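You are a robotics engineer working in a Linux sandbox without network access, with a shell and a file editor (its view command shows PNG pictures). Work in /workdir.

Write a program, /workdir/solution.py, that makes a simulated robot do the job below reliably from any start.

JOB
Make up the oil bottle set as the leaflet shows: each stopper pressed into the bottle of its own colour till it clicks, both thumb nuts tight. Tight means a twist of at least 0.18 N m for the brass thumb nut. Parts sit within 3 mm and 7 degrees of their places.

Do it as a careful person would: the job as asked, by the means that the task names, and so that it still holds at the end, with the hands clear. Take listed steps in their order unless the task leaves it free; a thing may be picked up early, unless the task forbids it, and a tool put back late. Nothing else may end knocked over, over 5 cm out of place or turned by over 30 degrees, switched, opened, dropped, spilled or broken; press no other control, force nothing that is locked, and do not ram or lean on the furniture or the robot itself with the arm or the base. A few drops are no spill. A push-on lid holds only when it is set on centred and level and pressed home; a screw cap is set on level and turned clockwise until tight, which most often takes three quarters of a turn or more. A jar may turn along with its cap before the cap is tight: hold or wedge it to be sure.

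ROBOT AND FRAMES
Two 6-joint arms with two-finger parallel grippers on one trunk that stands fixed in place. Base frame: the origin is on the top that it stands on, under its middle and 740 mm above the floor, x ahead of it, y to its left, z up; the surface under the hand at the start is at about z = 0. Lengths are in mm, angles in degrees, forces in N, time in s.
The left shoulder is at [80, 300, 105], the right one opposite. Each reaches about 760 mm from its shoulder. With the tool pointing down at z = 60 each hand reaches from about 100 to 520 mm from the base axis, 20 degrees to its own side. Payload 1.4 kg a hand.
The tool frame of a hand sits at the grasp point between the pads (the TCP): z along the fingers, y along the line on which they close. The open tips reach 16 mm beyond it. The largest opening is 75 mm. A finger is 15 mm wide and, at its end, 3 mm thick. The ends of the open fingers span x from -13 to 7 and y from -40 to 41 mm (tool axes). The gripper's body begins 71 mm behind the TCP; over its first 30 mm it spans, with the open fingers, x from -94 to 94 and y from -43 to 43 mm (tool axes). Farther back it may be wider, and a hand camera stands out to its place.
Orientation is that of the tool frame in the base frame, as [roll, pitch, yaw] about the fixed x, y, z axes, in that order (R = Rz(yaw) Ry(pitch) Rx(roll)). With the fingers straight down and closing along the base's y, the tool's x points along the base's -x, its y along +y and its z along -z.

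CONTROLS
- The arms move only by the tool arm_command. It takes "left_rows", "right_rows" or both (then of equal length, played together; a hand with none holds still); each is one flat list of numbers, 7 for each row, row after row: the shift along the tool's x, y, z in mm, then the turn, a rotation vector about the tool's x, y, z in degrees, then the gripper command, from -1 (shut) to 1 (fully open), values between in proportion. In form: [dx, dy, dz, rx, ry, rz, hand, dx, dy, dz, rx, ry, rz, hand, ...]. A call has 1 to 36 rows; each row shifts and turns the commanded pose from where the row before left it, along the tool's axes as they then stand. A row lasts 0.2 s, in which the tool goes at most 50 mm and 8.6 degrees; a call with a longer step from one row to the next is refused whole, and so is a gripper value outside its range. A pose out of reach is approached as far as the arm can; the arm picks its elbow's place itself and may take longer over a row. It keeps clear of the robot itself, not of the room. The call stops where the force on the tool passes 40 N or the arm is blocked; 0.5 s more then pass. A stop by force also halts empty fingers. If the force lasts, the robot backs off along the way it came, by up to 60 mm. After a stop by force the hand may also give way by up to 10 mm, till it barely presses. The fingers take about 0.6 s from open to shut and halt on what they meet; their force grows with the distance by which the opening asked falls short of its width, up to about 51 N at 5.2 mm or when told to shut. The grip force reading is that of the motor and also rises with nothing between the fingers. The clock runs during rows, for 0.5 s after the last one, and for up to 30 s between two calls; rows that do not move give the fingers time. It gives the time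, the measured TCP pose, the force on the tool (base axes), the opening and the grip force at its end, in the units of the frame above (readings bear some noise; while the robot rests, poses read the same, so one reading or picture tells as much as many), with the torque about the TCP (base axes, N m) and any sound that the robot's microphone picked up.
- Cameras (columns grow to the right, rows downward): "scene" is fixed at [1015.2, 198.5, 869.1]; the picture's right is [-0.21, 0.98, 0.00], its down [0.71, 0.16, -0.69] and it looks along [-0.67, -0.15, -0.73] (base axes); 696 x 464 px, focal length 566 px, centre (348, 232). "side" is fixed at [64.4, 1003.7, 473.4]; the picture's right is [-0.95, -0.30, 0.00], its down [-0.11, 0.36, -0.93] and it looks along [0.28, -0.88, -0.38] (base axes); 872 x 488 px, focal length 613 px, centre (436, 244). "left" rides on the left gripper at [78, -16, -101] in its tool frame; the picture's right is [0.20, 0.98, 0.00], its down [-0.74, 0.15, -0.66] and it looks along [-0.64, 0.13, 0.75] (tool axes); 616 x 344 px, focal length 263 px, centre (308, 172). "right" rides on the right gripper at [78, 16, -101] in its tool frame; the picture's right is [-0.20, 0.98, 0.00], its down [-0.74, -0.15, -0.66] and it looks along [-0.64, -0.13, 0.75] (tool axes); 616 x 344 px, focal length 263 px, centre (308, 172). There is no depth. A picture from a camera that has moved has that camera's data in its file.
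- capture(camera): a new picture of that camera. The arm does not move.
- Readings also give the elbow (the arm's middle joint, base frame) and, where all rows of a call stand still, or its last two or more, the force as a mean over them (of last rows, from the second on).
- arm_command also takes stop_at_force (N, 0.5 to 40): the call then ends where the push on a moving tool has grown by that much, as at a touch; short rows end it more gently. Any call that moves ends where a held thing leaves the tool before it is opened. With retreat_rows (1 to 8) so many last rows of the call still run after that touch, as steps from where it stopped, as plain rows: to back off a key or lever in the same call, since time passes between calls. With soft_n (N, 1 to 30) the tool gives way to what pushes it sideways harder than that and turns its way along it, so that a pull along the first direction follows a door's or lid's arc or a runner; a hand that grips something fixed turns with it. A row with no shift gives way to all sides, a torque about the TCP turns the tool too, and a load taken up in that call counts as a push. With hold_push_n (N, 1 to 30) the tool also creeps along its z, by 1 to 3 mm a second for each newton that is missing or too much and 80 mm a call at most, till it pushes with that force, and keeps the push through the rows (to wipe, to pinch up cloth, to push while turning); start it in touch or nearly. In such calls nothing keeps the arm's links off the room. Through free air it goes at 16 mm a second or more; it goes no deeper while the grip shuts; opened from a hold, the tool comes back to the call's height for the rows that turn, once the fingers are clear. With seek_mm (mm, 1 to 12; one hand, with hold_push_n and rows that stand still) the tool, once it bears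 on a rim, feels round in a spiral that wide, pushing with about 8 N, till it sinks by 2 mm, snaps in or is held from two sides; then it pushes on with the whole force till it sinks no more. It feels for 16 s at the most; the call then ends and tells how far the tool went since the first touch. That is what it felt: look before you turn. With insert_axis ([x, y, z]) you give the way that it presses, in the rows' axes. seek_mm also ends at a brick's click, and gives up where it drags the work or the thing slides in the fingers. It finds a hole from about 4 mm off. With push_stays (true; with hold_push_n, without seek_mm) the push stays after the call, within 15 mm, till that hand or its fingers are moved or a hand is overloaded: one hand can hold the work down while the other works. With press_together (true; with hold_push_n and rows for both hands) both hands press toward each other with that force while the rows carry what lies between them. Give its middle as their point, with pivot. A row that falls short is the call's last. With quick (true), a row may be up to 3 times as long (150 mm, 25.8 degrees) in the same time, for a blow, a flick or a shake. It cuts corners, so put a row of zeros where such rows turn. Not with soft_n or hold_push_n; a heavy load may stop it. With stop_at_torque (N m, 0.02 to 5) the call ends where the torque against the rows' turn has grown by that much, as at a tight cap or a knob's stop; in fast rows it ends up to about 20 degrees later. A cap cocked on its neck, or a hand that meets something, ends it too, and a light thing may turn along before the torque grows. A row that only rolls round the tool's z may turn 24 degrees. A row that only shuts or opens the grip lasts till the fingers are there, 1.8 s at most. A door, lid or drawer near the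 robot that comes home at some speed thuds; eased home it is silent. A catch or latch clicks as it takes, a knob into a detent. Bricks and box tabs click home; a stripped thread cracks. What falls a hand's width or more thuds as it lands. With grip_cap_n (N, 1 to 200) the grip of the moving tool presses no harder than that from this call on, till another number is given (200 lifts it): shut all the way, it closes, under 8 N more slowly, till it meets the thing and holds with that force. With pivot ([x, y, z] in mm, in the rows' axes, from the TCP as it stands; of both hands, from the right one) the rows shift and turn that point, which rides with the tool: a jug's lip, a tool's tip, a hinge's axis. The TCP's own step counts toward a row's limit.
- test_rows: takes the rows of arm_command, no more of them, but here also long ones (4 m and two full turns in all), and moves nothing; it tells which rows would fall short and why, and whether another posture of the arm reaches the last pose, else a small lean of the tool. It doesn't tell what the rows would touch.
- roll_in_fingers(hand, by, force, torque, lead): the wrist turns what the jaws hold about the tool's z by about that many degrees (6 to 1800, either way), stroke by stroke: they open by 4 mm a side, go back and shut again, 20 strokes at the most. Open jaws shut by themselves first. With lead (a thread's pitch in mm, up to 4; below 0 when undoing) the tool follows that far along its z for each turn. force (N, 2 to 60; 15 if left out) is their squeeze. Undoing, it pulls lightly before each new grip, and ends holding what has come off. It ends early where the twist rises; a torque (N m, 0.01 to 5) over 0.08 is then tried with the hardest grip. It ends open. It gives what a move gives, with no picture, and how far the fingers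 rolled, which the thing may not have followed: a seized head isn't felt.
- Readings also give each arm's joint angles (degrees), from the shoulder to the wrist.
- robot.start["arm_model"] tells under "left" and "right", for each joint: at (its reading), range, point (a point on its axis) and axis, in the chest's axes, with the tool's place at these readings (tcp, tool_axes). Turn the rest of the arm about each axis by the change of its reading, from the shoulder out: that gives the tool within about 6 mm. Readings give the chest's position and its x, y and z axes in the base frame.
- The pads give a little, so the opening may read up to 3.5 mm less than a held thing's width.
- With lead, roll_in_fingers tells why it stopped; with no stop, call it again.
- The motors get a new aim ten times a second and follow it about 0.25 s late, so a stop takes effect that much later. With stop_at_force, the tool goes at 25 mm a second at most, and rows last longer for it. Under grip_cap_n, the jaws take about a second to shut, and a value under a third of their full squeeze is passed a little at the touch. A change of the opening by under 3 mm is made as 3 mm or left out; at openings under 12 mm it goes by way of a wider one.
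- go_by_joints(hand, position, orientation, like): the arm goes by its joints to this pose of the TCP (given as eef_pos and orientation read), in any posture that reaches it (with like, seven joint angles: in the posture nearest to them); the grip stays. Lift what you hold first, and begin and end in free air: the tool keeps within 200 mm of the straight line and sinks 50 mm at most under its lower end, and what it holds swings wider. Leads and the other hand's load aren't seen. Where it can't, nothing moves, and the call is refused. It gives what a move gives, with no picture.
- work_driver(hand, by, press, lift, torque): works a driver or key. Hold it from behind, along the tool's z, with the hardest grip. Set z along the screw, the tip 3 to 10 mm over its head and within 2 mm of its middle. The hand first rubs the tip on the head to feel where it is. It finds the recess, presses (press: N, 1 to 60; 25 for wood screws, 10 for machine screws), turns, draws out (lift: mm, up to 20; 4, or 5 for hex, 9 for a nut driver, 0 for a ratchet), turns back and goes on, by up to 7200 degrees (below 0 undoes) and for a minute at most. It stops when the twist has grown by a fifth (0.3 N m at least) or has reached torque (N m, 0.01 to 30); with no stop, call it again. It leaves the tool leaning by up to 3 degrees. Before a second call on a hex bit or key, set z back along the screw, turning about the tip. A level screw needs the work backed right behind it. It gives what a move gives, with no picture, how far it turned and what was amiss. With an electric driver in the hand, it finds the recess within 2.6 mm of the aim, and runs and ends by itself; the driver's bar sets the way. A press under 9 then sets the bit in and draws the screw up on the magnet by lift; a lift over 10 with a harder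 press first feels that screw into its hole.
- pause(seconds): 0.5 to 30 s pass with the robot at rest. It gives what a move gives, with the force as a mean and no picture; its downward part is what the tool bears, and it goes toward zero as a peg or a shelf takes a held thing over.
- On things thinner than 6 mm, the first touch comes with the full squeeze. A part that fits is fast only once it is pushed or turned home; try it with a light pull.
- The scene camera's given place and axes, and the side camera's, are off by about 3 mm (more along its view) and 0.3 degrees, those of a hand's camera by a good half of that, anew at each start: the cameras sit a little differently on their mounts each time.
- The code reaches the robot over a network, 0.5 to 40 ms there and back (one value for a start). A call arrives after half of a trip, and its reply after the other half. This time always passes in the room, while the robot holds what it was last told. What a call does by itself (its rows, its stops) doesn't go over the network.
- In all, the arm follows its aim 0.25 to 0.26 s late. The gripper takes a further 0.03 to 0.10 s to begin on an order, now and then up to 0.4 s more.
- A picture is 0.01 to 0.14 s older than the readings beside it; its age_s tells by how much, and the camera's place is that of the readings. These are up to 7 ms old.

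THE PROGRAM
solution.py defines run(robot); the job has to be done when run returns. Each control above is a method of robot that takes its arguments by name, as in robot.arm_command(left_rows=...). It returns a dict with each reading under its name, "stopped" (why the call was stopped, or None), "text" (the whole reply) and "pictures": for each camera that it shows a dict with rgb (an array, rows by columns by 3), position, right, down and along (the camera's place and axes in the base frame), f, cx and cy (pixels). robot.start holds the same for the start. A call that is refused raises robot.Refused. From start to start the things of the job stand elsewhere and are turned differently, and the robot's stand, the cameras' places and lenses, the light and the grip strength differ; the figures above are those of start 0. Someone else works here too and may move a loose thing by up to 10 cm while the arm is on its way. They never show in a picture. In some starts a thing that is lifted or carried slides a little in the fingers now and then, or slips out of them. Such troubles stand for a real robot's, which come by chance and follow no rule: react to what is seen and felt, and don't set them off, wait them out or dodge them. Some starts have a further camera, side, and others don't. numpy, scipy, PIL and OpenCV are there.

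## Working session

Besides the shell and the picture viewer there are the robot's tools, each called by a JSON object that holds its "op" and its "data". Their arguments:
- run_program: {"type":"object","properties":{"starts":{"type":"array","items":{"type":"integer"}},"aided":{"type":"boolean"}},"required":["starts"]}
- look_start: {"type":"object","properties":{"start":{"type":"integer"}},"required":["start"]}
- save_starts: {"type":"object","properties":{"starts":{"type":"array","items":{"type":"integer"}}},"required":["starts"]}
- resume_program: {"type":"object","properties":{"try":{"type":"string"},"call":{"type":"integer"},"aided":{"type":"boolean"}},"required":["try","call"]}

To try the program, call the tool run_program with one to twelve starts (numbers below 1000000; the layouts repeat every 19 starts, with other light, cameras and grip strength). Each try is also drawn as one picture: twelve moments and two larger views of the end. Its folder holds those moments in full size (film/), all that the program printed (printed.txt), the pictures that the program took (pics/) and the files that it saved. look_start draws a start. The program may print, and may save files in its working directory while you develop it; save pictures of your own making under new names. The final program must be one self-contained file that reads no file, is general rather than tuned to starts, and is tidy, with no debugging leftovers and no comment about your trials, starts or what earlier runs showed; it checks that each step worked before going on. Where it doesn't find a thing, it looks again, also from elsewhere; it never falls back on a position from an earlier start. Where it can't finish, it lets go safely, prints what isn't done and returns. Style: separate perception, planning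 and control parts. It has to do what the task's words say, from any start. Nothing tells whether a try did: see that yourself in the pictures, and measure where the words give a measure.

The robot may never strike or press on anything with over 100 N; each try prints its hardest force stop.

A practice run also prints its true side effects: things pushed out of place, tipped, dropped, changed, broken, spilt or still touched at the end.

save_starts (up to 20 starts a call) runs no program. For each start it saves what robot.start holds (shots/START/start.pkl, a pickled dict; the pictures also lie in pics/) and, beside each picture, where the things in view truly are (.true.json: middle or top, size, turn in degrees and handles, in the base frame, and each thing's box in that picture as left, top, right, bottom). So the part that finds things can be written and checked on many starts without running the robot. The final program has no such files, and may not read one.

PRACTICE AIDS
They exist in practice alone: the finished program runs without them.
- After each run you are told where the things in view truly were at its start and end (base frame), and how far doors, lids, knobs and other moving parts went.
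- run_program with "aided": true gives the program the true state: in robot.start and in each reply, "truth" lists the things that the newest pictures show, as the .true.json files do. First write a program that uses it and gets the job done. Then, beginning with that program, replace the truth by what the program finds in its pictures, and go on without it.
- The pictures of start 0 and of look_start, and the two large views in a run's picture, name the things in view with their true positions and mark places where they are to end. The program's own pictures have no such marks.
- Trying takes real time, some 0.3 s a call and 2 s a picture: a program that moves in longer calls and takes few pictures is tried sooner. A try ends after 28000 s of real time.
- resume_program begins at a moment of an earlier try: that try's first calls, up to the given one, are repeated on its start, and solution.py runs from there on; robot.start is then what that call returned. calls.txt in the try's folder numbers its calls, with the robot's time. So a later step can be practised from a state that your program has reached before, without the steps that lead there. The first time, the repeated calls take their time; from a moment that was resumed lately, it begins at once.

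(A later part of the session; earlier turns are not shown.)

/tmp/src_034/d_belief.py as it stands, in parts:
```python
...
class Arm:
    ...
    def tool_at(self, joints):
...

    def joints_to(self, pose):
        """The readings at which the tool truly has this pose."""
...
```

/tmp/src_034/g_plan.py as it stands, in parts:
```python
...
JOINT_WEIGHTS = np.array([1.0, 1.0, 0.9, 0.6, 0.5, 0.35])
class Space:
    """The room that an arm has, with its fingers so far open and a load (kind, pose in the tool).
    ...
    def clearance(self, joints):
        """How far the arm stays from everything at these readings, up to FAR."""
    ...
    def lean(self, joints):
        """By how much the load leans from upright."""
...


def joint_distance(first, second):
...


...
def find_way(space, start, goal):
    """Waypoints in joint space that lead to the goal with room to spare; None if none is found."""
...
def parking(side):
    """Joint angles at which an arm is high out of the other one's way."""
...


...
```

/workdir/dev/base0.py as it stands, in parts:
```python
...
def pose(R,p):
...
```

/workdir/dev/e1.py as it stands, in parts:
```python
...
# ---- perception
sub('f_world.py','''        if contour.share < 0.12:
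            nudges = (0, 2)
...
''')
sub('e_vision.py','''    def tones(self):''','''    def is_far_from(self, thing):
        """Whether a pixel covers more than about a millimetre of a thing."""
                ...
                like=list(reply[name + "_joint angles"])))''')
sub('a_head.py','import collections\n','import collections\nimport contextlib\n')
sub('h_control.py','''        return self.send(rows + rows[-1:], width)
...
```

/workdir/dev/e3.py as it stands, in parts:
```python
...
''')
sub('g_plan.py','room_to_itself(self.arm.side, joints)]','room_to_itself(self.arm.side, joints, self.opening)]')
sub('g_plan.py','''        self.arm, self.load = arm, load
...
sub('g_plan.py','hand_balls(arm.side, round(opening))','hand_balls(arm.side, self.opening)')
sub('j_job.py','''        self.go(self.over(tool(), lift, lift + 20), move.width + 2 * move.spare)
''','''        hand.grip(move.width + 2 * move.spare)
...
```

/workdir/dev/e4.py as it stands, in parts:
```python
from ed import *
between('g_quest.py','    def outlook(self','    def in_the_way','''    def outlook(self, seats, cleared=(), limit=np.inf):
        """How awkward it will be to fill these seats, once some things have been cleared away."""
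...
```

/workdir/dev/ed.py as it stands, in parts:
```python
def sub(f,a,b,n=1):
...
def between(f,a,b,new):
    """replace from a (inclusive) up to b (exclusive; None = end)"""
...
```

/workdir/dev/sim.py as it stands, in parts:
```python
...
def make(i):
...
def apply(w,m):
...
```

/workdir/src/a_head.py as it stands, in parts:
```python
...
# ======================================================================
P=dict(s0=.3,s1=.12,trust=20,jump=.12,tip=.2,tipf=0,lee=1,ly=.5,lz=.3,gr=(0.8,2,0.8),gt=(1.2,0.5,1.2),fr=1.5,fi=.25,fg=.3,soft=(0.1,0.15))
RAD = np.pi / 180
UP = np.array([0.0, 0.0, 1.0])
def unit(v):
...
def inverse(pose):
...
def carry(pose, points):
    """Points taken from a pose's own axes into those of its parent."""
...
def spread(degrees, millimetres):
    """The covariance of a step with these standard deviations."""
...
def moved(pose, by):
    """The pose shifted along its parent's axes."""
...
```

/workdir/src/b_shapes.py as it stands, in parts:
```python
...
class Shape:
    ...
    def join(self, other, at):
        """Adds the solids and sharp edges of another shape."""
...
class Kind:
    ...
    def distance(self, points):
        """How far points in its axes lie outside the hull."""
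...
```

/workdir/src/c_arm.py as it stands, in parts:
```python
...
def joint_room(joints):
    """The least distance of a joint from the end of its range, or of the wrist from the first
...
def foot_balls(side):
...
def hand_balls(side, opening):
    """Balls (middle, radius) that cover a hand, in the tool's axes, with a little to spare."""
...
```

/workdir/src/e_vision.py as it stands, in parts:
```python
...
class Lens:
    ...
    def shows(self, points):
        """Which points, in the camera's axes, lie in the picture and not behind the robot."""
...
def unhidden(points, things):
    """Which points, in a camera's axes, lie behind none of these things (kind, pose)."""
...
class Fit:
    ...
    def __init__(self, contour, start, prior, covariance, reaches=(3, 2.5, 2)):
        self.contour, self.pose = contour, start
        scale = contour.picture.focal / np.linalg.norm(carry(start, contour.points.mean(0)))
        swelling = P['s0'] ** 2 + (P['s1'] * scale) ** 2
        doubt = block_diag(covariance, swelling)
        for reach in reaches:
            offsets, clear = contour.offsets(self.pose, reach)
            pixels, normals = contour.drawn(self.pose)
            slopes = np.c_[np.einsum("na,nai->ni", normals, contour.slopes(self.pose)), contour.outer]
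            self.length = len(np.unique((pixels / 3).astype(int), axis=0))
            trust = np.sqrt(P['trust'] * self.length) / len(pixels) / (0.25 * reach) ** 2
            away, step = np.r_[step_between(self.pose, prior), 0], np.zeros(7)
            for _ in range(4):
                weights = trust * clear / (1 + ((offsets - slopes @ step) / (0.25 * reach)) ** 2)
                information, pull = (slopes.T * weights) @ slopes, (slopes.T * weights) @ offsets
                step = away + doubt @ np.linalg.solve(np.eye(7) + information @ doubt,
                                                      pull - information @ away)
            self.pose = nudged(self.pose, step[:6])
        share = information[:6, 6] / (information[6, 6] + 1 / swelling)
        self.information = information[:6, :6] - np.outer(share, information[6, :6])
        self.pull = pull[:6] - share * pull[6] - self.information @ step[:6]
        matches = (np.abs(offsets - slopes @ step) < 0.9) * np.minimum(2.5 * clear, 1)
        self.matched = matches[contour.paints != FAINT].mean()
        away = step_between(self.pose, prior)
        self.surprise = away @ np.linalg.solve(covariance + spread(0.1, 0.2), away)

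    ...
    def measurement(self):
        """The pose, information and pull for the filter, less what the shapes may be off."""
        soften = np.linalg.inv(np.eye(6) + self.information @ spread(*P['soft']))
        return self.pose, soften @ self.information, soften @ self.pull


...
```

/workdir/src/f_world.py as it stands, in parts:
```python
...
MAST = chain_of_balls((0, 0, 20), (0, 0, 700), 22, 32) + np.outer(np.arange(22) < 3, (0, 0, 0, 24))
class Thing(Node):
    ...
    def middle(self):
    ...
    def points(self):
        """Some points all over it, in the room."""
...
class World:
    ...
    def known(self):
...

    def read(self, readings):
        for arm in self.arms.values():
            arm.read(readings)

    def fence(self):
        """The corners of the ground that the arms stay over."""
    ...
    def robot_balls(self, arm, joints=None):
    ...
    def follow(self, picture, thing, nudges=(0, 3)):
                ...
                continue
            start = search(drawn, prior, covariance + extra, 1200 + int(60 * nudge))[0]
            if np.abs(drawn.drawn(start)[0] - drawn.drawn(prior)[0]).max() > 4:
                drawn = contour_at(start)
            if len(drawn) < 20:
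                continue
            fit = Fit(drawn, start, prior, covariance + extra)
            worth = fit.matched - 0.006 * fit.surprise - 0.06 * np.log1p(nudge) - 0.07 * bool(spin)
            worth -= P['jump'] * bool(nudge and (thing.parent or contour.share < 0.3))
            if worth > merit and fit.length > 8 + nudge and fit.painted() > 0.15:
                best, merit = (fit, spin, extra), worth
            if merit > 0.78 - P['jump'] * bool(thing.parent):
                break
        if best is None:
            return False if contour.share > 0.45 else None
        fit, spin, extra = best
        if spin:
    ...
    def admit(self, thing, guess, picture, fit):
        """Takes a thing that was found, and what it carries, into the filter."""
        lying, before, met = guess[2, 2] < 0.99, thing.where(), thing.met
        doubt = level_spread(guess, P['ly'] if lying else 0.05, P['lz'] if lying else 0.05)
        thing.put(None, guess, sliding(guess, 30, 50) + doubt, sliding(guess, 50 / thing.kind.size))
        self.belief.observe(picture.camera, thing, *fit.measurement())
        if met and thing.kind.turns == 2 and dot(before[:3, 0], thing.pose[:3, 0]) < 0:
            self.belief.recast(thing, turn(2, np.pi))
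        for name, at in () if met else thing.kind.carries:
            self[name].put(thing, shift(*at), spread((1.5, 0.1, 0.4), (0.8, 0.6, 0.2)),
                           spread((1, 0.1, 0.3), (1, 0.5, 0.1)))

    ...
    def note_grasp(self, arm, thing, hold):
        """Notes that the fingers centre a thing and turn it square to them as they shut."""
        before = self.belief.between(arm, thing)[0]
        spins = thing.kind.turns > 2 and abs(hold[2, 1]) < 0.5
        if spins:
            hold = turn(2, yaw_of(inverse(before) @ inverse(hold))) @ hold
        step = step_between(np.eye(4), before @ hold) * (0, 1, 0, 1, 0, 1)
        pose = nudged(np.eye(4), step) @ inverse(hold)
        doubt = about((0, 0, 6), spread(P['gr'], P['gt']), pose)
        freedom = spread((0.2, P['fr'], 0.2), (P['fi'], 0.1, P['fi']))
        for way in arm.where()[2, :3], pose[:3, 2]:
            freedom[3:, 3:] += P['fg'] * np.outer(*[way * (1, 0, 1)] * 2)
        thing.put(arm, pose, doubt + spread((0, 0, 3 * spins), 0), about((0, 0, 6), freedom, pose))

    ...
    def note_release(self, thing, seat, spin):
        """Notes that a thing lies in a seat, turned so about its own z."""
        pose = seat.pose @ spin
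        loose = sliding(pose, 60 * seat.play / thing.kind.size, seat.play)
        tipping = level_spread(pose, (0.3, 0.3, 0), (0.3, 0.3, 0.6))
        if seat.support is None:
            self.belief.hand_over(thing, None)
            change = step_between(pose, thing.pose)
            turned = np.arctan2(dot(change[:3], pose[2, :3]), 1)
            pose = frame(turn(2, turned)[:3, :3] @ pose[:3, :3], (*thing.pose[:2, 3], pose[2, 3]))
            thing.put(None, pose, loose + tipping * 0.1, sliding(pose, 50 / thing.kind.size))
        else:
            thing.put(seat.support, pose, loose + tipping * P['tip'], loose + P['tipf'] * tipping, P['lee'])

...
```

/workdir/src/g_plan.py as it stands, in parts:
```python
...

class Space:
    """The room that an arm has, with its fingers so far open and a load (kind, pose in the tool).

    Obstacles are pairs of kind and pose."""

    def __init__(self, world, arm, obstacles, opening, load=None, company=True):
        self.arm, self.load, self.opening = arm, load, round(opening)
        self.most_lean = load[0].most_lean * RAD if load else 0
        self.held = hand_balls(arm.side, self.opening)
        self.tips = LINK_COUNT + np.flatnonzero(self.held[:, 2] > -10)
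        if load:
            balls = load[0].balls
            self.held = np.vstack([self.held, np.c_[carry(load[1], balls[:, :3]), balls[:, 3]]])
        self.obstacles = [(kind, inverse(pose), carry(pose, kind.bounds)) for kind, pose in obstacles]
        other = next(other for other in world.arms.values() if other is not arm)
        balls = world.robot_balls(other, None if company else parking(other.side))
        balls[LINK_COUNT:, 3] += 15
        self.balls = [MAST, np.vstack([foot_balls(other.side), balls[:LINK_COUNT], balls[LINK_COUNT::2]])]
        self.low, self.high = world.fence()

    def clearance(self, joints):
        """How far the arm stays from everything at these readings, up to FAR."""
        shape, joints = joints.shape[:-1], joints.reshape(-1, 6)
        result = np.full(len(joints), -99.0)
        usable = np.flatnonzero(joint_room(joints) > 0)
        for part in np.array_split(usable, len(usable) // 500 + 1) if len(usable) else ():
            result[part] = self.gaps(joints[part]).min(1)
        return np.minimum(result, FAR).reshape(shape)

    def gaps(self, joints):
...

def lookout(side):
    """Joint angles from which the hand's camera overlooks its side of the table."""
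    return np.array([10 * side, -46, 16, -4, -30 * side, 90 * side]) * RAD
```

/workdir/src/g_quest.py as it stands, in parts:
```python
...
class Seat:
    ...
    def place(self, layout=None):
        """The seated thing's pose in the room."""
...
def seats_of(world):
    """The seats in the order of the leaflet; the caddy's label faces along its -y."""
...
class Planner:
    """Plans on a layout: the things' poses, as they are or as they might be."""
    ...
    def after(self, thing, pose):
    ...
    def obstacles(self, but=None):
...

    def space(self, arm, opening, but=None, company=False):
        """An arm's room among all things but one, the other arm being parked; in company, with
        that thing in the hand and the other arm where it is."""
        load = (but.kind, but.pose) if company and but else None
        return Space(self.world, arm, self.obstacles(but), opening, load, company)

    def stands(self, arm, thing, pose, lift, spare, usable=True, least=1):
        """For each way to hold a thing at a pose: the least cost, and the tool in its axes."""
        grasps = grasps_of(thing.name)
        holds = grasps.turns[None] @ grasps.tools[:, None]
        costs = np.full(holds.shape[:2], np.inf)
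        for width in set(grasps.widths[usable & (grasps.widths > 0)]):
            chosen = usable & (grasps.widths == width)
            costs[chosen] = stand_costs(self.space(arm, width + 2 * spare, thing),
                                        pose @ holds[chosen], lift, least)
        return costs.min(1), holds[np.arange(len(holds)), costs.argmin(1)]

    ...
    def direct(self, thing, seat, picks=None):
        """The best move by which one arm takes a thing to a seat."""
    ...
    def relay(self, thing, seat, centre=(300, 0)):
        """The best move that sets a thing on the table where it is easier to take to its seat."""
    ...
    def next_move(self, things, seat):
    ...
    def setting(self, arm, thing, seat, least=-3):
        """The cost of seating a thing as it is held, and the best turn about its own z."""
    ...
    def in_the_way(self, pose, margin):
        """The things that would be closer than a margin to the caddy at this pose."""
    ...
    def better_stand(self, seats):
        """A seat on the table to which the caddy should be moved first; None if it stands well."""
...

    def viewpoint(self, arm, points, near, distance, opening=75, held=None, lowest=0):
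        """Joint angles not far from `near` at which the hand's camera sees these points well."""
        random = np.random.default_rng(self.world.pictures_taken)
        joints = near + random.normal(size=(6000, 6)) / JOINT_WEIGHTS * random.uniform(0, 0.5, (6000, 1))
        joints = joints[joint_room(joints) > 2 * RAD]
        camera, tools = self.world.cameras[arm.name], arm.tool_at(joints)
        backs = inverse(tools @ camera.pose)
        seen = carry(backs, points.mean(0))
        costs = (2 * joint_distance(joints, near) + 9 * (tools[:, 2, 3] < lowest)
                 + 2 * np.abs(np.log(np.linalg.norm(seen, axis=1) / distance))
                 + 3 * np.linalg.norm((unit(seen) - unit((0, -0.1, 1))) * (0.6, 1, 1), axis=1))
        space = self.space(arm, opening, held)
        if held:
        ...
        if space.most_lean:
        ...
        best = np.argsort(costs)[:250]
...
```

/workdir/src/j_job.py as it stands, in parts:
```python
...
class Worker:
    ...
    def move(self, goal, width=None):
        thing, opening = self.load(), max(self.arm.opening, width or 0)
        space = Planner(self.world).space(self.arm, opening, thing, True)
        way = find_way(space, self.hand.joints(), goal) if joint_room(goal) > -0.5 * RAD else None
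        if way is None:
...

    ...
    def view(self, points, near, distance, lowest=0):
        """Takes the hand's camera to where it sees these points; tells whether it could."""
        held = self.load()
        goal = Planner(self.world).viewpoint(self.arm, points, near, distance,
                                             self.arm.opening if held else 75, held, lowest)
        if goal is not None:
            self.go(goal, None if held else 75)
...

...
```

```bash
cd /workdir && cat src/k_flow.py; cat dev/pj.py dev/dbg.py dev/sh.py dev/ed.py dev/build.py dev/sm.py
```

```text
# ======================================================================
# Control: the job as a whole
# ======================================================================
class Job:
    """Fills the seats in the leaflet's order and mends what goes wrong on the way."""

    def __init__(self, robot):
        self.world = World(robot)
        self.crew = {}
        self.crew.update({arm: Worker(robot, self.world, arm, self.crew)
                          for arm in self.world.arms.values()})
        self.seats, self.label_votes = seats_of(self.world), 0.0

    def unfold(self):
        """Lifts both hands clear of the table, whatever stands on it."""
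        for arm, worker in self.crew.items():
            joints = worker.hand.joints() - (0, 25 * RAD, 0, 0, 0, 0)
            worker.hand.travel([joints, parking(arm.side)])

    def inspect(self, name):
        picture = self.world.inspect(name)
        if self.world["caddy"].found and abs(self.label_votes) < 1.9:
            self.label_votes += self.world.label_votes(picture)

    def look_round(self):
        """Inspects the table through the fixed cameras and those of the empty hands."""
        for name in self.world.cameras:
            if name not in SIDES:
                self.inspect(name)
        for arm, worker in self.crew.items():
            if not self.carrier():
                worker.go(lookout(arm.side), 75)
                self.inspect(arm.name)

    def look_at(self, points, distance):
        """Inspects some points from well above, through the nearer hand's camera."""
        place = points.mean(0)
        workers = self.carrier()[:1] if self.carrier() else self.crew.values()
        for worker in sorted(workers, key=lambda worker: -worker.arm.side * place[1]):
            near = np.array([np.arctan2(place[1] - 300 * worker.arm.side, max(place[0] - 60, 60)),
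                             (np.hypot(place[0] - 60, place[1] - 300 * worker.arm.side) - 380) / 400,
                             0.1, -0.4, 0, 0])
            if worker.view(points, near, distance, 200):
                return self.inspect(worker.arm.name)

    def search(self, wanted, views):
        """Looks where the table is least known, until none of the wanted things is missing."""
        for _ in range(views):
            if not wanted():
                break
            say("search", [thing.name for thing in self.world.things if not thing.found])
            points = self.world.unseen_place()
            self.look_at(points, 330)
            self.world.coverage += 0.1 * (cdist(GROUND, points).min(1) < 50)

    def survey(self):
        """Finds all things, and tells the caddy's front from its back."""
        world, caddy = self.world, self.world["caddy"]
        self.look_round()
        self.search(lambda: any(not thing.found for thing in world.things), 6)
        for side in (-1, 1) * 2:
            if caddy.found and abs(self.label_votes) < 1.9:
                self.look_at(carry(caddy.where(), corners((-40, 75 * side, 20), (40, 90 * side, 30))), 280)
        if abs(self.label_votes) < 0.5:
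            raise Setback("the caddy's label hasn't been seen")
        if self.label_votes < 0:
            world.belief.recast(caddy, turn(2, np.pi))
        self.label_votes = np.inf

    def spares(self, name):
        """The known things of a name that haven't been seated."""
        seated = [seat.holder for seat in self.seats if seat.is_filled()]
        return [thing for thing in self.world.known() if thing.name == name and thing not in seated]

    def fetch(self, plan):
        """Plans a move, has a close look at its thing, plans anew and picks the thing up."""
        move = plan()
        for _ in range(3):
            if not np.isfinite(move.cost):
                break
            worker, thing = self.crew[move.arm], move.thing
            lift, seen = grasps_of(thing.name).lift, thing.where()
            worker.examine(thing, worker.over(seen @ move.hold, lift, lift + 20))
            if move.seat.support or np.abs(step_between(seen, thing.where()) / ([0.1] * 3 + [8] * 3)).max() > 1:
                move = plan()
            if move.arm is worker.arm and move.thing is thing:
                say("==", thing.name, worker.arm.name, "%.1f" % move.cost, "to", move.seat.support and move.seat.support.name, move.seat.pose[:3, 3], "hold", step_between(np.eye(4), move.hold @ inverse(POINTING_DOWN)) * DEG)
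                worker.take(move)
                return worker, thing, move.seat
        raise Setback("no way found to take the next part to its place")

    def deliver(self, worker, thing, seat):
        """Sets a held thing into a seat; on the table instead if it can't be reached as it is held."""
        cost, spin = Planner(self.world).setting(worker.arm, thing, seat)
        if seat.support and np.isfinite(cost):
            worker.examine(seat.support, Insertion(worker, thing, seat, spin).above())
            cost, spin = Planner(self.world).setting(worker.arm, thing, seat)
        if not np.isfinite(cost):
            return self.put_aside(worker, thing, seat if seat.support else None)
        Insertion(worker, thing, seat, spin).carry_out()
        seat.fast, lift = False, grasps_of(thing.name).lift
        try:
            seat.fast = bool(seat.support) and "stopper" in thing.name and worker.press()
        finally:
            worker.let_go(thing, seat, spin)
        worker.rise(lift, lift + 20)
        fit = self.world.look(worker.arm.name, *thing.carriers(), thing, extras=0)[-1]
        say("released", thing.name, fit and round(fit.matched, 2), step_between(seat.pose @ spin, thing.pose) * DEG)
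        if seat.support is None:
            self.world.recheck(self.world.picture, thing, fit)
        elif fit is False:
            self.confirm(worker, thing)

    def confirm(self, worker, thing):
        """Looks from other sides for a thing that didn't show in its seat."""
        for _ in range(3):
            with contextlib.suppress(Setback):
                return worker.examine(thing, worker.hand.joints())
            if not thing.found:
                raise Setback("the %s isn't in its place" % thing.name)

    def put_aside(self, worker, thing, seat=None):
        spot = Planner(self.world).resting_place(worker.arm, thing, seat)
        if spot is None:
            raise Setback("no place found to put down the %s" % thing.name)
        self.deliver(worker, thing, spot)

    def carrier(self):
        return next(((worker, worker.load()) for worker in self.crew.values() if worker.load()), None)

    def place_caddy(self):
        """Moves the caddy to where both arms can work on it, if need be."""
        caddy, left = self.world["caddy"], [seat for seat in self.seats if not seat.is_filled()]
        if self.carrier() and self.carrier()[1] is not caddy:
            self.put_aside(*self.carrier())
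        stand = Planner(self.world).better_stand(left)
        if stand is None:
            return
        say("stand", stand.pose[:3, 3], yaw_of(stand.pose) / RAD)
        for thing in Planner(self.world).in_the_way(stand.pose, 16):
            reserved = [(caddy.kind, stand.pose)]
            self.deliver(*self.fetch(lambda: Planner(self.world, None, reserved).relay(
                thing, None, (300, 170 * np.sign(thing.middle()[1] - stand.pose[1, 3])))))
        if self.carrier():
            self.deliver(*self.carrier(), stand)
        else:
            self.deliver(*self.fetch(lambda: Planner(self.world).direct(caddy, stand)))

    def fill(self, seat):
        """Brings a thing into a seat, by way of the table if need be."""
        for _ in range(4):
            self.search(lambda: not self.world["caddy"].found
                        or not (seat.is_filled() or self.spares(seat.name)), 10)
            if seat.is_filled():
                return
            if not self.world["caddy"].found or not self.spares(seat.name):
                raise Setback("the caddy or the %s can't be found" % seat.name)
            if not self.carrier():
                self.deliver(*self.fetch(
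                    lambda: Planner(self.world).next_move(self.spares(seat.name), seat)))
            elif self.carrier()[1].name == seat.name:
                self.deliver(*self.carrier(), seat)
            else:
                self.put_aside(*self.carrier())
        if not seat.is_filled():
            raise Setback("the %s isn't in its place yet" % seat.name)

    def fasten(self, seat):
        """Screws a seated nut tight, or presses a seated stopper home."""
        thing, planner = seat.holder, Planner(self.world)
        move, span = planner.swing(thing) if seat.name == "nut" else (planner.regrip(thing), 0)
        if not np.isfinite(move.cost):
            raise Setback("no way found to get at the %s" % thing.name)
        say("== fasten", thing.name, move.arm.name, "%.1f" % move.cost, span / RAD)
        worker = self.crew[move.arm]
        worker.examine(thing, worker.over(thing.where() @ move.hold, 24, 44))
        if span:
            seat.fast = Screwing(worker, seat, move, span).carry_out()
        else:
            worker.reach(move)
            worker.hand.grip(0)
            seat.fast = worker.holds() and worker.press()
        worker.withdraw()
        if not seat.fast:
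            thing.fumbles.append((move.arm, thing.where() @ move.hold))
            raise Setback("the %s isn't fast" % thing.name)

    def complete(self, seat):
        self.fill(seat)
        if not seat.is_done():
            self.fasten(seat)

    def review(self):
        """Parks the hands and looks over the finished set once more."""
        world, caddy = self.world, self.world["caddy"]
        self.look_at(caddy.points(), 300)
        self.clear_away()
        self.look_round()
        if not caddy.found:
            raise Setback("the caddy isn't where it was")

    def clear_away(self):
        """Lifts the hands off their work and parks those that are empty."""
        for worker in self.crew.values():
            worker.withdraw()
        for name in self.world.cameras:
            if name not in SIDES and self.world["caddy"].found:
                self.world.look(name, self.world["caddy"], nudges=(0, 3, 12, 45))
        for worker in self.crew.values():
            if not worker.load():
                worker.park()

    def attempt(self, step, *arguments):
        """Does a step, again after a setback; tells whether it worked."""
        for tries in range(7):
            try:
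                if tries:
                    self.clear_away()
                    self.look_round()
                step(*arguments)
                return True
            except (Setback, self.world.robot.Refused) as setback:
                print("Setback:", setback)
                say("SETBACK", setback)
        return False

    def open_seats(self):
        return [seat for seat in self.seats if not seat.is_done()]

    def perform(self):
        self.unfold()
        if not self.attempt(self.survey):
            return
        self.attempt(self.place_caddy)
        for _ in range(2 * len(self.seats)):
            if not self.open_seats() or not self.attempt(self.complete, self.open_seats()[0]):
                break
        self.attempt(self.review)

    def leave(self):
        """Puts down what a hand still holds, and parks the hands."""
        if self.carrier():
            self.put_aside(*self.carrier())
        self.clear_away()


def run(robot):
    job = Job(robot)
    job.perform()
    job.attempt(job.leave)
    for seat in job.open_seats():
        print("Not done: the %s %s." % (seat.name, "isn't fast" if seat.is_filled() else "isn't in place"))
    if not job.open_seats():
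        print("The set is made up.")
from dbg import *
exec(open('/workdir/dev/cfg.py').read())
exec(open('/workdir/dev/exp.py').read())
_complete=Job.complete
def complete(job,seat):
    i=job.seats.index(seat)
    if S.get('last')!=i: save_state(job,str(i));S['last']=i
    _complete(job,seat)
Job.complete=complete
_survey=Job.survey
def survey(job):
    S['w']=job.world;S['job']=job;_survey(job);save_state(job,'s')
    if not MOVE: job.place_caddy=lambda:None
Job.survey=survey
if STEPS is not None: Job.open_seats=lambda job:[job.seats[i] for i in STEPS if not job.seats[i].is_done()]
def run(robot):
    robot=wrap(robot);lib.run(robot)
    for c in robot.start['pictures']: robot.capture(camera=c)
    say('END')
from dv import *
import lib,os
from rec import Recorder
T0=time.time();S={'w':None,'r':None}
def fm(a): return '['+' '.join('%.1f'%v for v in a)+']' if isinstance(a,np.ndarray) else str(a)
def say(*a):
    if not a: return
    with open('say.txt','a') as f: f.write('%d #%d p%d '%(time.time()-T0,S['r'].n,S['w'].pictures_taken if S['w'] else 0)+' '.join(fm(x) for x in a)+'\n')
lib.say=say;lib.DEG=DEG
_look=World.look
def look(s,name,*focus,**k):
    S['w']=s;r=_look(s,name,*focus,**k);p=s.picture;os.makedirs('ov',exist_ok=True);it=[]
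    for t,f in zip(focus,r):
        T=s.belief.between(p.camera,t)[0];it.append((Contour(p,t.kind.shape,T,s.scenery(p,[t])),T,(0,255,255) if f else (255,0,0)))
    im=overlay(p,it,2);cv2.putText(im,'p%d '%s.pictures_taken+' '.join('%s %s'%(t.name,'%.2f'%f.matched if f else f) for t,f in zip(focus,r)),(5,22),0,.7,(255,255,0),2)
    cv2.imwrite('ov/%d.jpg'%s.pictures_taken,im[...,::-1],[1,85]);return r
World.look=look
def wrap(robot):
    S['r']=Recorder(robot);return S['r']
def save_state(k,name):
    r=k.world.robot;k.world.robot=None;pic=k.world.__dict__.pop('picture',None)
    for h in k.crew.values(): h.hand.robot=None
    kinds=[t.kind for t in k.world.things]
    for t in k.world.things: t.kind=None
    pickle.dump(k,open(f'state_{r.n}_{name}.pkl','wb'))
    for t,x in zip(k.world.things,kinds): t.kind=x
    k.world.robot=r;k.world.picture=pic
    for h in k.crew.values(): h.hand.robot=r
def load_state(path,r):
    k=pickle.load(open(path,'rb'));k.world.robot=r;r.n=int(os.path.basename(path).split('_')[1]);S['w']=k.world;k.world.picture=None
    for t in k.world.things: t.kind=KINDS[t.name]
    for h in k.crew.values(): h.hand.robot=r
    return k
def tr(key):
    return [(t['centre'],t['yaw'],t['tilt']) for t in S['r'].truth or [] if key in t['name']]
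"""sh.py RUN... : passive replay of the perception events of runs with the present code; errors against the truth"""
from rp import *
import collections
World.look=dbg._look
MID={n:k.middle for n,k in KINDS.items()}
def true_of(truth,t):
    key=t.name.replace(' bottle',' oil bottle');c=[x for x in truth if key in x['name']]
    if not c: return None
    x=min(c,key=lambda x:np.linalg.norm(x['centre']-t.middle()))
    return x if np.linalg.norm(x['centre']-t.middle())<22 else None
def err(truth,t):
    x=true_of(truth,t);return None if x is None else t.middle()-x['centre']
def shadow(run,last=9999,verbose=None):
    k=restore(run,'s');F=S['r'];w=k.world;lib.say=lambda *a:None;T=w.things;EV=pickle.load(open(rundir(run)+'/events.pk','rb'))
    def seat(s): return k.seats[s] if isinstance(s,int) else Seat(s[1],None,s[2])
    k.seats=seats_of(w)
    fits={};truth=None;rec=[]
    for n,e in enumerate(EV):
        if e[0] in('read','look','inspect'): truth=F.L[e[1]]['r'].get('truth') or truth
        if e[0]=='read': w.read(F.L[e[1]]['r'])
        elif e[0]=='look':
            F.i=e[1]-1;F.n=F.i;r=w.look(e[2],*[T[i] for i in e[3]],**e[4]);fits=dict(zip(e[3],r))
            held=[t for t in w.known() if t.parent in w.arms.values()]
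            sup=[T[i] for i in e[3] if T[i] not in held and T[i].name!='handle']
            if held and sup and held[0] in [T[i] for i in e[3]] and truth and np.linalg.norm((held[0].middle()-w['caddy'].middle())[:2])<100:
                a,b,c=err(truth,held[0]),err(truth,sup[-1]),err(truth,w['caddy'])
                if a is not None and b is not None and c is not None:
                    rec.append((w.pictures_taken,T.index(held[0]),held[0].name,a-b,a-c,b-c,e[2],[f and round(float(f.matched),2) for f in r],np.degrees(np.arccos(min(1,held[0].where()[2,2])))-true_of(truth,held[0])['tilt']))
                    if verbose and verbose[0]<=w.pictures_taken<=verbose[1]: print(rec[-1][0],e[2],held[0].name,'held',fm(a-c),'sup',fm(b-c),rec[-1][-2],'tilt %.0f/%d'%(np.degrees(np.arccos(min(1,held[0].where()[2,2]))),true_of(truth,held[0])['tilt']))
            if w.pictures_taken>=last: break
        elif e[0]=='inspect': F.i=e[1]-1;w.inspect(e[2])
        elif e[0]=='recheck': w.recheck(w.picture,T[e[1]],fits.get(e[1]))
        elif e[0]=='judge': w.judge(T[e[1]],fits.get(e[1]))
        elif e[0]=='lose': w.lose(T[e[1]])
        elif e[0]=='grasp': w.note_grasp(w.arms[e[1]],T[e[2]],e[3])
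        elif e[0]=='release': w.note_release(T[e[1]],seat(e[2]),e[3])
        elif e[0]=='inside': w.note_inside(T[e[1]],seat(e[2]))
        elif e[0]=='touch': w.note_touch(w.arms[e[1]])
        elif e[0]=='turn': w.note_turn(T[e[1]],seat(e[2]),e[3])
    return k,rec
LAST={'033_start22':283,'034_start23':149,'033_start24':159,'034_start19':380,'034_start21':225,'034_start20':323}
def report(run):
    k,rec=shadow(run,LAST.get(run,9999));g=collections.OrderedDict()
    for r in rec:
        if r[6] in SIDES: g.setdefault((r[1],r[2]),[]).append(r)
    out=[];allv=[]
    for (i,n),v in g.items():
        E=np.array([x[3] for x in v[1:6] or v]);l=np.hypot(E[:,0],E[:,1]);allv.append((l.mean(),l.max(),np.abs(E[:,2]).mean()))
        out.append('%s %.1f/%.1f z%+.1f'%(''.join(x[:3] for x in n.split()),l.mean(),l.max(),E[:,2].mean())+(' t%+.0f'%np.mean([x[-1] for x in v[:6]]) if 'stopper' in n else ''))
    return run,allv,out,[n.split()[-1] for i,n in g]
def job(a):
    lib.P.update(a[1]);return report(a[0])
if __name__=='__main__':
    import multiprocessing as mp
    runs=os.environ.get('RUNS','034_start19 034_start20 034_start21 033_start22 034_start23 033_start24').split();base=dict(getattr(lib,'P',{}));lib.P=getattr(lib,'P',{})
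    for v in sys.argv[1:] or ['']:
        with mp.Pool(2) as p: R=p.map(job,[(r,{**base,**eval('dict(%s)'%v)}) for r in runs],1)
        A=np.vstack([r[1] for r in R]);N=np.array(sum([r[3] for r in R],[]))
        print(v,'=> mean %.2f max %.2f z %.2f worst'%tuple(A.mean(0)),np.sort(A[:,1])[-4:].round(1),' '.join('%s %.2f'%(n[:3],A[N==n,0].mean()) for n in sorted(set(N))),flush=True)
        if os.environ.get('V'):
            for r in R: print('  ',r[0][-2:],' '.join(x for x in r[2] if re.match(os.environ['V'],x)))
def sub(f,a,b,n=1):
    f='/workdir/src/'+f if '/' not in f else f
    s=open(f).read();assert s.count(a)>=1,(f,a);open(f,'w').write(s.replace(a,b) if n==0 else s.replace(a,b,n))
def between(f,a,b,new):
    """replace from a (inclusive) up to b (exclusive; None = end)"""
    f='/workdir/src/'+f if '/' not in f else f
    s=open(f).read();i=s.index(a);j=len(s) if b is None else s.index(b,i+len(a));open(f,'w').write(s[:i]+new+s[j:])
"""builds solution.py from src/"""
import glob,sys,re
parts=[]
for f in sorted(glob.glob('/workdir/src/[a-z]_*.py')):
    parts.append(''.join(l for l in open(f) if not l.lstrip().startswith('say(')).strip('\n'))
text='\n\n\n'.join(parts)+'\n'
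compile(text,'solution.py','exec')
out=sys.argv[1] if len(sys.argv)>1 else '/workdir/solution.py'
open(out,'w').write(text)
print(len(text.split('\n')),'lines;',sum(len(l)>100 for l in text.split('\n')),'long')
"""short summary of runs: sm.py RUN"""
import sys,glob,re
for d in sorted(glob.glob('/workdir/runs/'+sys.argv[1]+'*')):
    out=[];last=''
    for l in open(d+'/say.txt'):
        t=l.split(None,3);m=t[3].strip() if len(t)>3 else ''
        if m.startswith('== fasten'): out.append('F'+m.split()[-3][0].upper()+m.split()[-1].split('.')[0])
        elif m.startswith('=='):
            x=re.match(r'== (.*) (left|right) ([\d.]+) to (\w+)',m);out.append('| '+''.join(w[:3] for w in x[1].split())+x[2][0].upper()+('>' if x[4]=='None' else ''))
        elif m.startswith('felt'): out.append('f')
        elif m.startswith('pressed') and 'snap' in m: out.append('s'+m.split()[1])
        elif m.startswith('released'):
            v=[float(x) for x in re.search(r'\[(.*)\]',m)[1].split()]
            q=m.split('[')[0].split()[-1]
            if q in('False','None') or max(map(abs,v))>2.5: out.append('rel(%s,%s)'%(q,t[2]))
        elif m.startswith('SETBACK'): out.append('{%s%s %s}'%(t[1],t[2],m[8:]))
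        elif m.startswith(('heard: t','heard: c','search','stand')) or 'out of reach' in m: out.append('<%s %s>'%(t[1],'cut:'+re.sub(r'.*?row \d+: ','',m)[:40] if 'out of reach' in m else m[:70]))
        if last.startswith('twist') and not m.startswith('twist'): out.append('T'+last.split()[3])
        last=m
    print(d.split('/')[-1],t[0]+'s',' '.join(out))
```

```bash
cd /workdir && cat dev/ev_old.py dev/rp.py dev/rec.py dev/ov.py dev/lt.py dev/sim.py; cat dev/cfg.py dev/exp.py; grep -h " gate " runs/034*/say.txt | awk '{print $5, $7-$5}' | sort -n | awk '{a[$1]=a[$1]" "$2} END{for(k in a) print k":"a[k]}'
```

```text
"""ev_old.py RUN : replays a run with the code that made it and stores its perception events"""
from rp import *
run=sys.argv[1];k=restore(run,'s');F=S['r'];lib.say=lambda *a:None
World.look=dbg._look;w=k.world
if run.startswith('033'):
    for t in w.things: t.fumbles=[]
EV=[];depth=[0]
ix=lambda t:None if t is None else w.things.index(t)
def st(s): return k.seats.index(s) if s in k.seats else ('spot',s.name,s.pose)
def hook(cls,name,make,after=False,shield=True):
    f=getattr(cls,name)
    def g(s,*a,**kw):
        top=not depth[0]
        if top and not after: EV.append(make(s,*a,**kw))
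        depth[0]+=shield
        try: r=f(s,*a,**kw)
        finally: depth[0]-=shield
        if top and after: EV.append(make(s,*a,**kw))
        return r
    setattr(cls,name,g)
hook(World,'read',lambda s,r:('read',F.i))
hook(World,'look',lambda s,n,*f,**kw:('look',F.i+1,n,[ix(t) for t in f],kw))
hook(World,'inspect',lambda s,n:('inspect',F.i+1,n))
hook(World,'recheck',lambda s,p,t,f:('recheck',ix(t)))
hook(World,'judge',lambda s,t,f:('judge',ix(t)))
hook(World,'lose',lambda s,t:('lose',ix(t)))
hook(Worker,'grasp',lambda s,t,h:('grasp',s.arm.name,ix(t),h),shield=False)
hook(Worker,'let_go',lambda s,t,seat,spin:('release',ix(t),st(seat),spin),True,False)
hook(Insertion,'note_inside',lambda s:('inside',ix(s.thing),st(s.seat)))
hook(Arm,'strain',lambda s,mm:('touch',s.name))
_sb=Screwing.swing_back
def sb(s,a): EV.append(('turn',ix(s.nut),st(s.seat),a));_sb(s,a)
Screwing.swing_back=sb
try:
    k.attempt(k.place_caddy)
    while k.open_seats() and k.attempt(k.complete,k.open_seats()[0]): pass
except BaseException as e: print('end',repr(e))
pickle.dump(EV,open(rundir(run)+'/events.pk','wb'));print(run,len(EV),k.world.pictures_taken)
from dbg import *
from rec import read_log
import glob,dbg
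class Fake:
    class Refused(Exception): pass
    def __init__(s,L,n): s.L=L;s.i=n;s.start=L[0]['r'];s.n=n
    def __getattr__(s,name):
        def call(**kw):
            s.i+=1;s.n+=1;e=s.L[s.i];assert e['name']==name,(e['name'],name,s.i);r=dict(e['r'])
            r['pictures']={k:{**p,'rgb':cv2.imdecode(p['rgb'],1)} for k,p in r['pictures'].items()};return r
        return call
def rundir(run): return sorted(glob.glob('/workdir/runs/'+run+'*'))[-1]
def restore(run,step):
    d=rundir(run);L=read_log(d,False);p=glob.glob(f'{d}/state_*_{step}.pkl')[0];n=int(os.path.basename(p).split('_')[1])
    i=[j for j,e in enumerate(L) if e['n']==n];F=Fake(L,i[-1] if i else 0);S['r']=F;k=load_state(p,F)
    os.makedirs('/tmp/rp',exist_ok=True);os.chdir('/tmp/rp');lib.say=lambda *a:print('#%d p%d'%(F.n,k.world.pictures_taken),*[fm(x) for x in a]);return k
def aims(run):
    L=read_log(rundir(run),False);W={h:Arm(Belief(),h,L[0]['r']) for h in SIDES};A={h:W[h].reading.copy() for h in SIDES};out=[]
    for e in L[1:]:
        if e['name']!='arm_command': continue
        for h in SIDES:
            if h+'_rows' in e['kw']:
                Q=[]
                for r in np.reshape(e['kw'][h+'_rows'],(-1,7)): A[h]=nudged(A[h],np.r_[r[3:6]*RAD,r[:3]]);Q.append(joints_for(SIDES[h],A[h]))
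                W[h].read(e['r']);out.append((e['n'],h,np.array(Q),joints_for(SIDES[h],W[h].reading),W[h].force,W[h].torque,e['r']))
                if e['r']['stopped']: A[h]=W[h].reading.copy()
    return out
import pickle,time,numpy as np,cv2
class Recorder:
    """Wraps the robot and logs every call (dev only)."""
    def __init__(s,robot):
        s._r=robot;s.start=robot.start;s.Refused=robot.Refused;s.n=0;s.f=open('log.pk','wb');s.note=None;s.truth=robot.start.get('truth');s._w('start',{},robot.start)
    def _w(s,name,kw,r):
        r={k:v for k,v in r.items()}
        if r.get('truth'): s.truth=r['truth']
        r['pictures']={k:{**p,'rgb':cv2.imencode('.png',np.asarray(p['rgb']),[cv2.IMWRITE_PNG_COMPRESSION,1])[1]} for k,p in (r.get('pictures') or {}).items()}
        pickle.dump(dict(n=s.n,name=name,kw=kw,r=r,note=s.note() if s.note else None),s.f);s.f.flush()
    def __getattr__(s,name):
        def call(**kw):
            r=getattr(s._r,name)(**kw);s.n+=1;s._w(name,kw,r);return r
        return call
def read_log(path,pics=True):
    out=[]
    with open(path+'/log.pk','rb') as f:
        while True:
            try: e=pickle.load(f)
            except (EOFError,pickle.UnpicklingError): break
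            if pics:
                for p in e['r']['pictures'].values(): p['rgb']=cv2.imdecode(p['rgb'],1)
            out.append(e)
    return out
import sys,glob,cv2,numpy as np
run=sorted(glob.glob('/workdir/runs/'+sys.argv[1]+'*'))[-1];ids=eval(sys.argv[2]);S=float(sys.argv[3]) if len(sys.argv)>3 else .5
c=eval(sys.argv[4]) if len(sys.argv)>4 else None;ims=[]
for i in ids:
    im=cv2.imread(f'{run}/ov/{i}.jpg')
    if im is None: continue
    if c: t=im[:28,:c[2]-c[0]];im=np.vstack([t,im[c[1]:c[3],c[0]:c[2]]])
    else: im=cv2.resize(im,(1232,688))
    ims.append(cv2.resize(im,None,fx=S,fy=S,interpolation=cv2.INTER_AREA))
n=max(1,min(len(ims),1900//ims[0].shape[1]));ims+=[ims[0]*0]*(-len(ims)%n)
cv2.imwrite('/workdir/v/a.jpg',np.vstack([np.hstack(ims[k:k+n]) for k in range(0,len(ims),n)]))
from rp import *
L=read_log(rundir(sys.argv[1]),False);a,b=int(sys.argv[2]),int(sys.argv[3])
for e in L:
    if a<=e['n']<=b and e['name']!='capture':
        r=e['r'];h='left' if 'left_rows' in e['kw'] else 'right'
        print(e['n'],h,len(e['kw'].get(h+'_rows',[]))//7,r['clock'],r[h+'_eef_pos'],'op',r[h+'_opening'],r[h+'_grip_force'],'F',r[h+'_force'],r[h+'_wrist_torque'],r['stopped'],[(k,v) for k,v in r.items() if 'sound' in k],[l for l in r['text'].split('\n') if not l.startswith(('left_','right_','chest','clock'))] if len(sys.argv)>4 else '')
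"""planning-only walk through the layouts"""
from dv import *
LAY=pickle.load(open('/workdir/dev/lay.pkl','rb'));lib.say=lambda *a:None
class Rb:
    def __init__(s,st): s.start=st
def make(i):
    w=World(Rb(pickle.load(open(f'/workdir/shots/{i}/start.pkl','rb'))))
    for a in w.arms.values(): a.joints=parking(a.side);a.reading=tool_pose(a.side,a.joints);a.memo=None
    for n,T in LAY[i]:
        t=[t for t in w.named(n) if not t.found]
        if t: t[0].put(None,T,spread(1,1),spread(1,1))
    for n,c in (('pale divider','rack'),('dark divider','rack'),('handle','rest')):
        if w[n].found and w[c].found: w.belief.hand_over(w[n],w[c])
    return w
def apply(w,m):
    m.thing.put(m.seat.support,m.seat.pose,spread(1,1),spread(1,1));m.seat.holder=m.thing
def walk(w,seats,out):
    for seat in seats:
        txt=''
        for k in range(3):
            th=[t for t in w.known() if t.name==seat.name and all(s.holder is not t for s in seats)]
            if not th: txt='-';break
            m=Planner(w).next_move(th,seat)
            if not np.isfinite(m.cost):
                P=Planner(w);txt+='[%.0f/%.0f]'%(min(P.picks(a,t)[0].min() for a in P.arms for t in th),min(P.settings(a,th[0],seat).min() for a in P.arms));apply(w,m._replace(thing=th[0],seat=seat));break
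            apply(w,m);txt+=m.arm.name[0].upper()+('%.0f'%m.cost if m.seat is seat else '>')
            if m.seat is seat: break
        out.append(txt)
if __name__=='__main__':
  for i in eval(sys.argv[1]):
    t0=time.time();w=make(i);seats=seats_of(w);out=[];c=w['caddy'];st=Planner(w).better_stand(seats);t1=time.time()-t0
    if st:
        out.append('(%.0f,%.0f|%.0f)'%(*st.pose[:2,3],yaw_of(st.pose)/RAD))
        for t in Planner(w).in_the_way(st.pose,16):
            m=Planner(w,None,[(c.kind,st.pose)]).relay(t,None,(300,170*np.sign(t.middle()[1]-st.pose[1,3])));out.append('~%s%.0f'%(t.name.split()[-1][:3],m.cost))
            if np.isfinite(m.cost): apply(w,m)
        m=Planner(w).direct(c,st);out.append('C%s%.0f'%(m.arm.name[0],m.cost));apply(w,m)
    walk(w,seats,out);print('%2d %.0f+%.0fs'%(i,t1,time.time()-t0-t1),*out,flush=True)
MOVE=True;STEPS=None

36: -10.2 -10.3 -10.3 -11.7 -4.4 -5.4 -7.1 -7.2 -7.3 -7.7 -7.8 -7.8 -7.9 -7.9 -8.3 -8.4 -8.5 -8.5 -8.8 -8.9 -9 -9.2 -9.3 -9.4
28: -6.8 -7.5 -7.7 -9.7
6.2: -6.5 -7.5 -8.3 -8.4
56: -1.9 -1.9 -10 -10.6 -10.7 -2 -2.7 -7.2 -7.3 -7.6 -7.7 -8.1 -8.2 -8.6 -8.7 -8.9 -8.9 -9 -9.1 -9.2 -9.4 -9.5 -9.7 -9.8
33.5: -10.1 -10.2 -10.8 -12 -2.2 -7.6 -8 -8.2 -8.3 -8.3 -8.5 -8.6 -9 -9.3 -9.5 -9.9 1.5 1.7 1.7
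25: -10.9 -11.2
16: -0.3 -0.4 -1.4 -11.4 -7.2 -7.6 -7.6 -7.8 -8 -8.6 -9.2 -9.6 10.1 11.5 14.8 16.3 17.4 18.4 19.9 20.6 21.6 3.6 5.5 7.8
```

```bash
cd /workdir && cat > /tmp/e.py <<'EOF'
import sys; sys.path.insert(0,'/workdir/dev')
from ed import *
sub('a_head.py',"P=dict(s0=.3,s1=.12,trust=20,jump=.12,tip=.2,tipf=0,lee=1,ly=.5,lz=.3,gr=(0.8,2,0.8),gt=(1.2,0.5,1.2),fr=1.5,fi=.25,fg=.3,soft=(0.1,0.15))\n","")
sub('e_vision.py',"P['s0'] ** 2 + (P['s1'] * scale) ** 2","0.2 ** 2 + (0.05 * scale) ** 2")
sub('e_vision.py',"P['trust']","20")
sub('e_vision.py',"spread(*P['soft'])","spread(0.1, 0.15)")
sub('f_world.py',"P['jump']","0.12",0)
sub('f_world.py',"P['ly'] if lying else 0.05, P['lz'] if lying else 0.05","0.5 if lying else 0.05, 0.3 if lying else 0.05")
sub('f_world.py',"spread(P['gr'], P['gt'])","spread((0.8, 2, 0.8), (1.2, 0.5, 1.2))")
sub('f_world.py',"spread((0.2, P['fr'], 0.2), (P['fi'], 0.1, P['fi']))","spread((0.2, 1, 0.2), (0.25, 0.1, 0.25))")
sub('f_world.py',"P['fg']","0.3")
sub('f_world.py',"loose + tipping * P['tip'], loose + P['tipf'] * tipping, P['lee'])","loose + tipping * 0.2, loose, 1)")
# space with several postures of the other arm
between('g_plan.py','class Space:','    def clearance','''class Space:
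    """The room that an arm has, with its fingers so far open and a load (kind, pose in the tool).

    Obstacles are pairs of kind and pose.  The other arm is in any of some postures, or parked."""

    def __init__(self, world, arm, obstacles, opening, load=None, postures=()):
        self.arm, self.load, self.opening = arm, load, round(opening)
        self.most_lean = load[0].most_lean * RAD if load else 0
        self.held = hand_balls(arm.side, self.opening)
        self.tips = LINK_COUNT + np.flatnonzero(self.held[:, 2] > -10)
        if load:
            balls = load[0].balls
            self.held = np.vstack([self.held, np.c_[carry(load[1], balls[:, :3]), balls[:, 3]]])
        self.obstacles = [(kind, inverse(pose), carry(pose, kind.bounds)) for kind, pose in obstacles]
        other = world.partner(arm)
        self.balls = [MAST, foot_balls(other.side)]
        for joints in postures if len(postures) else [parking(other.side)]:
            balls = world.robot_balls(other, joints)
            self.balls.append(np.vstack([balls[:LINK_COUNT], balls[LINK_COUNT::2] + (0, 0, 0, 15)]))
        self.low, self.high = world.fence()

''')
sub('f_world.py','''    def read(self, readings):
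        for arm''','''    def partner(self, arm):
        return next(other for other in self.arms.values() if other is not arm)

    def read(self, readings):
        for arm''')
sub('g_plan.py','''def lookout(side):''','''def facing(side, place):
    """Joint angles at which the hand's camera roughly faces a place on the table."""
    ahead, aside = place[0] - 60, place[1] - 300 * side
    return np.array([np.arctan2(aside, max(ahead, 60)), (np.hypot(ahead, aside) - 380) / 400,
                     0.1, -0.4, 0, 0])


def lookout(side):''')
between('g_quest.py','    def space(self, arm, opening','    def stands(','''    def space(self, arm, opening, but=None, laden=False, postures=()):
        """An arm's room among all things but one, which is in its hand if it is laden."""
        load = (but.kind, but.pose) if laden and but else None
        return Space(self.world, arm, self.obstacles(but), opening, load, postures)

''')
between('g_quest.py','    def viewpoint(',None,'''    def viewpoint(self, space, points, near, distance, lowest=0, partner=None):
        """Joint angles not far from `near` at which the hand's camera sees these points well, or
        None.  With the joint angles of a partner at work there, it sees them from another side."""
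        arm, target = space.arm, points.mean(0)
        random = np.random.default_rng(self.world.pictures_taken)
        joints = near + random.normal(size=(6000, 6)) / JOINT_WEIGHTS * random.uniform(0, 0.5, (6000, 1))
        joints = joints[joint_room(joints) > 2 * RAD]
        camera, tools = self.world.cameras[arm.name], arm.tool_at(joints)
        eyes, balls = tools @ camera.pose, np.zeros((0, 4))
        backs = inverse(eyes)
        seen = carry(backs, target)
        costs = (9 * (tools[:, 2, 3] < lowest) + 2 * np.abs(np.log(np.linalg.norm(seen, axis=1) / distance))
                 + 3 * np.linalg.norm((unit(seen) - unit((0, -0.1, 1))) * (0.6, 1, 1), axis=1))
        if partner is None:
            costs += 2 * joint_distance(joints, near)
        else:
            other = self.world.partner(arm)
            eye, balls = other.tool_at(partner) @ self.world.cameras[other.name].pose, self.world.robot_balls(other, partner)
            costs += 3 * (unit(eyes[:, :3, 3] - target) @ unit(eye[:3, 3] - target)) ** 2
            costs += 3 * np.abs(np.log(np.linalg.norm(seen, axis=1) / distance))
        if space.most_lean:
            costs += 9 * (space.lean(joints) > space.most_lean - 3 * RAD)
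        best = np.argsort(costs)[:250 if partner is None else 700]
        best = best[space.clearance(joints[best]) > 32][:25 if partner is None else 60]
        lens = camera.lens(space.opening)
        others = [(kind, inverse(back)) for kind, back, _ in space.obstacles
                  if np.median(kind.distance(carry(back, points))) > 2]
        held = [(space.load[0], inverse(camera.pose) @ space.load[1])] if space.load else []
        for k in best:
            shown, lens.balls = carry(backs[k], points), np.c_[carry(backs[k], balls[:, :3]), 0.85 * balls[:, 3]]
            things = held + [(kind, backs[k] @ pose) for kind, pose in others]
            costs[k] += 6 * (1 - np.mean(lens.shows(shown) & unhidden(shown, things)))
        self.report = [(costs[k], np.linalg.norm(seen[k])) for k in best[costs[best].argsort()[:1]]]
        return joints[best[costs[best].argmin()]] if len(best) else None
''')
sub('j_job.py','''        space = Planner(self.world).space(self.arm, opening, thing, True)
''','''        space = Planner(self.world).space(self.arm, opening, thing, True,
                                          [self.world.partner(self.arm).joints])
''')
between('j_job.py','        held = self.load()\n        goal = Planner','        if goal is not None','''        held, planner = self.load(), Planner(self.world)
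        space = planner.space(self.arm, self.arm.opening if held else 75, held, True)
        goal = planner.viewpoint(space, points, near, distance, lowest)
''')
between('k_flow.py',"            near = np.array([np.arctan2(place[1]","                return self.inspect","            if worker.view(points, facing(worker.arm.side, place), distance, 200):\n")
EOF
python /tmp/e.py && grep -n "P\[" src/*.py; cat > dev/w1.py <<'EOF'
"""planning-only: where the idle arm can watch each insertion from"""
from sim import *
def watch(w,m):
    P=Planner(w);arm=m.arm;other=w.partner(arm);seat=m.seat;t=m.thing
    keep=(t.parent,t.pose);t.parent,t.pose=arm,inverse(m.hold);arm.opening=m.width
    cost,spin=P.setting(arm,t,seat);goal=seat.place()@spin;tool=goal@m.hold;g=seat.gates[0]+4
    post=arm.joints_to(moved(tool,np.array([g,0,g+45])[:,None]*UP));post=post[np.isfinite(post).all(1)]
    hov=moved(goal,g*UP);pts=np.vstack([carry(hov,(3*t.kind.bounds+t.kind.middle)/4),carry(moved(goal,(g-14)*UP),((3*t.kind.bounds+t.kind.middle)/4)[::2])])
    P=P.after(t,hov);t0=time.time();sp=P.space(other,75,None,False,post);q=P.viewpoint(sp,pts,facing(other.side,pts.mean(0)),200,0,post[0])
    t.parent,t.pose=keep;arm.opening=75
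    if q is None: return 'none'
    eye=other.tool_at(q)@w.cameras[other.name].pose;e0=arm.tool_at(post[0])@w.cameras[arm.name].pose;c=pts.mean(0)
    lens=w.cameras[other.name].lens(75);b=w.robot_balls(arm,post[0]);lens.balls=np.c_[carry(inverse(eye),b[:,:3]),.85*b[:,3]];s=carry(inverse(eye),pts)
    vis=np.mean(lens.shows(s)&unhidden(s,[(k,inverse(eye)@p) for k,p in P.obstacles(t)]))
    way=find_way(P.space(other,75,None,False,post[:1]),parking(other.side),q)
    return 'd%.0f a%.0f v%.0f%s'%(np.linalg.norm(eye[:3,3]-c),np.degrees(np.arccos(unit(eye[:3,3]-c)@unit(e0[:3,3]-c))),vis*10,'' if way is not None else ' NOWAY')
for i in eval(sys.argv[1]):
    w=make(i);seats=seats_of(w);out=[];c=w['caddy'];st=Planner(w).better_stand(seats)
    if st:
        for t in Planner(w).in_the_way(st.pose,16):
            m=Planner(w,None,[(c.kind,st.pose)]).relay(t,None,(300,170*np.sign(t.middle()[1]-st.pose[1,3])))
            if np.isfinite(m.cost): apply(w,m)
        apply(w,Planner(w).direct(c,st))
    for seat in seats:
        for k in range(3):
            th=[t for t in w.known() if t.name==seat.name and all(s.holder is not t for s in seats)]
            if not th: break
            m=Planner(w).next_move(th,seat)
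            if not np.isfinite(m.cost): apply(w,m._replace(thing=th[0],seat=seat));break
            if m.seat is seat: out.append(seat.name.split()[-1][:3]+' '+watch(w,m))
            apply(w,m)
            if m.seat is seat: break
    print(i,c.pose[:2,3].round(),' | '.join(out),flush=True)
EOF
cd dev && (timeout 500 python w1.py "[1]" & timeout 500 python w1.py "[4]"; wait)
```

```text
4 [210. -20.] div none | div none | bot none | bot none | bot none | bot none | col none | col none | col none | col none | sto none | sto none | sto d238 a87 v9 | sto d234 a78 v8 | han none | nut none | nut none
1 [210.  40.] div none | div none | bot none | bot none | bot none | bot d221 a76 v5 | col none | col none | col none | col none | sto none | sto none | sto d240 a87 v8 | sto d238 a120 v8 | han d260 a101 v6 | nut d310 a72 v10 | nut none
```

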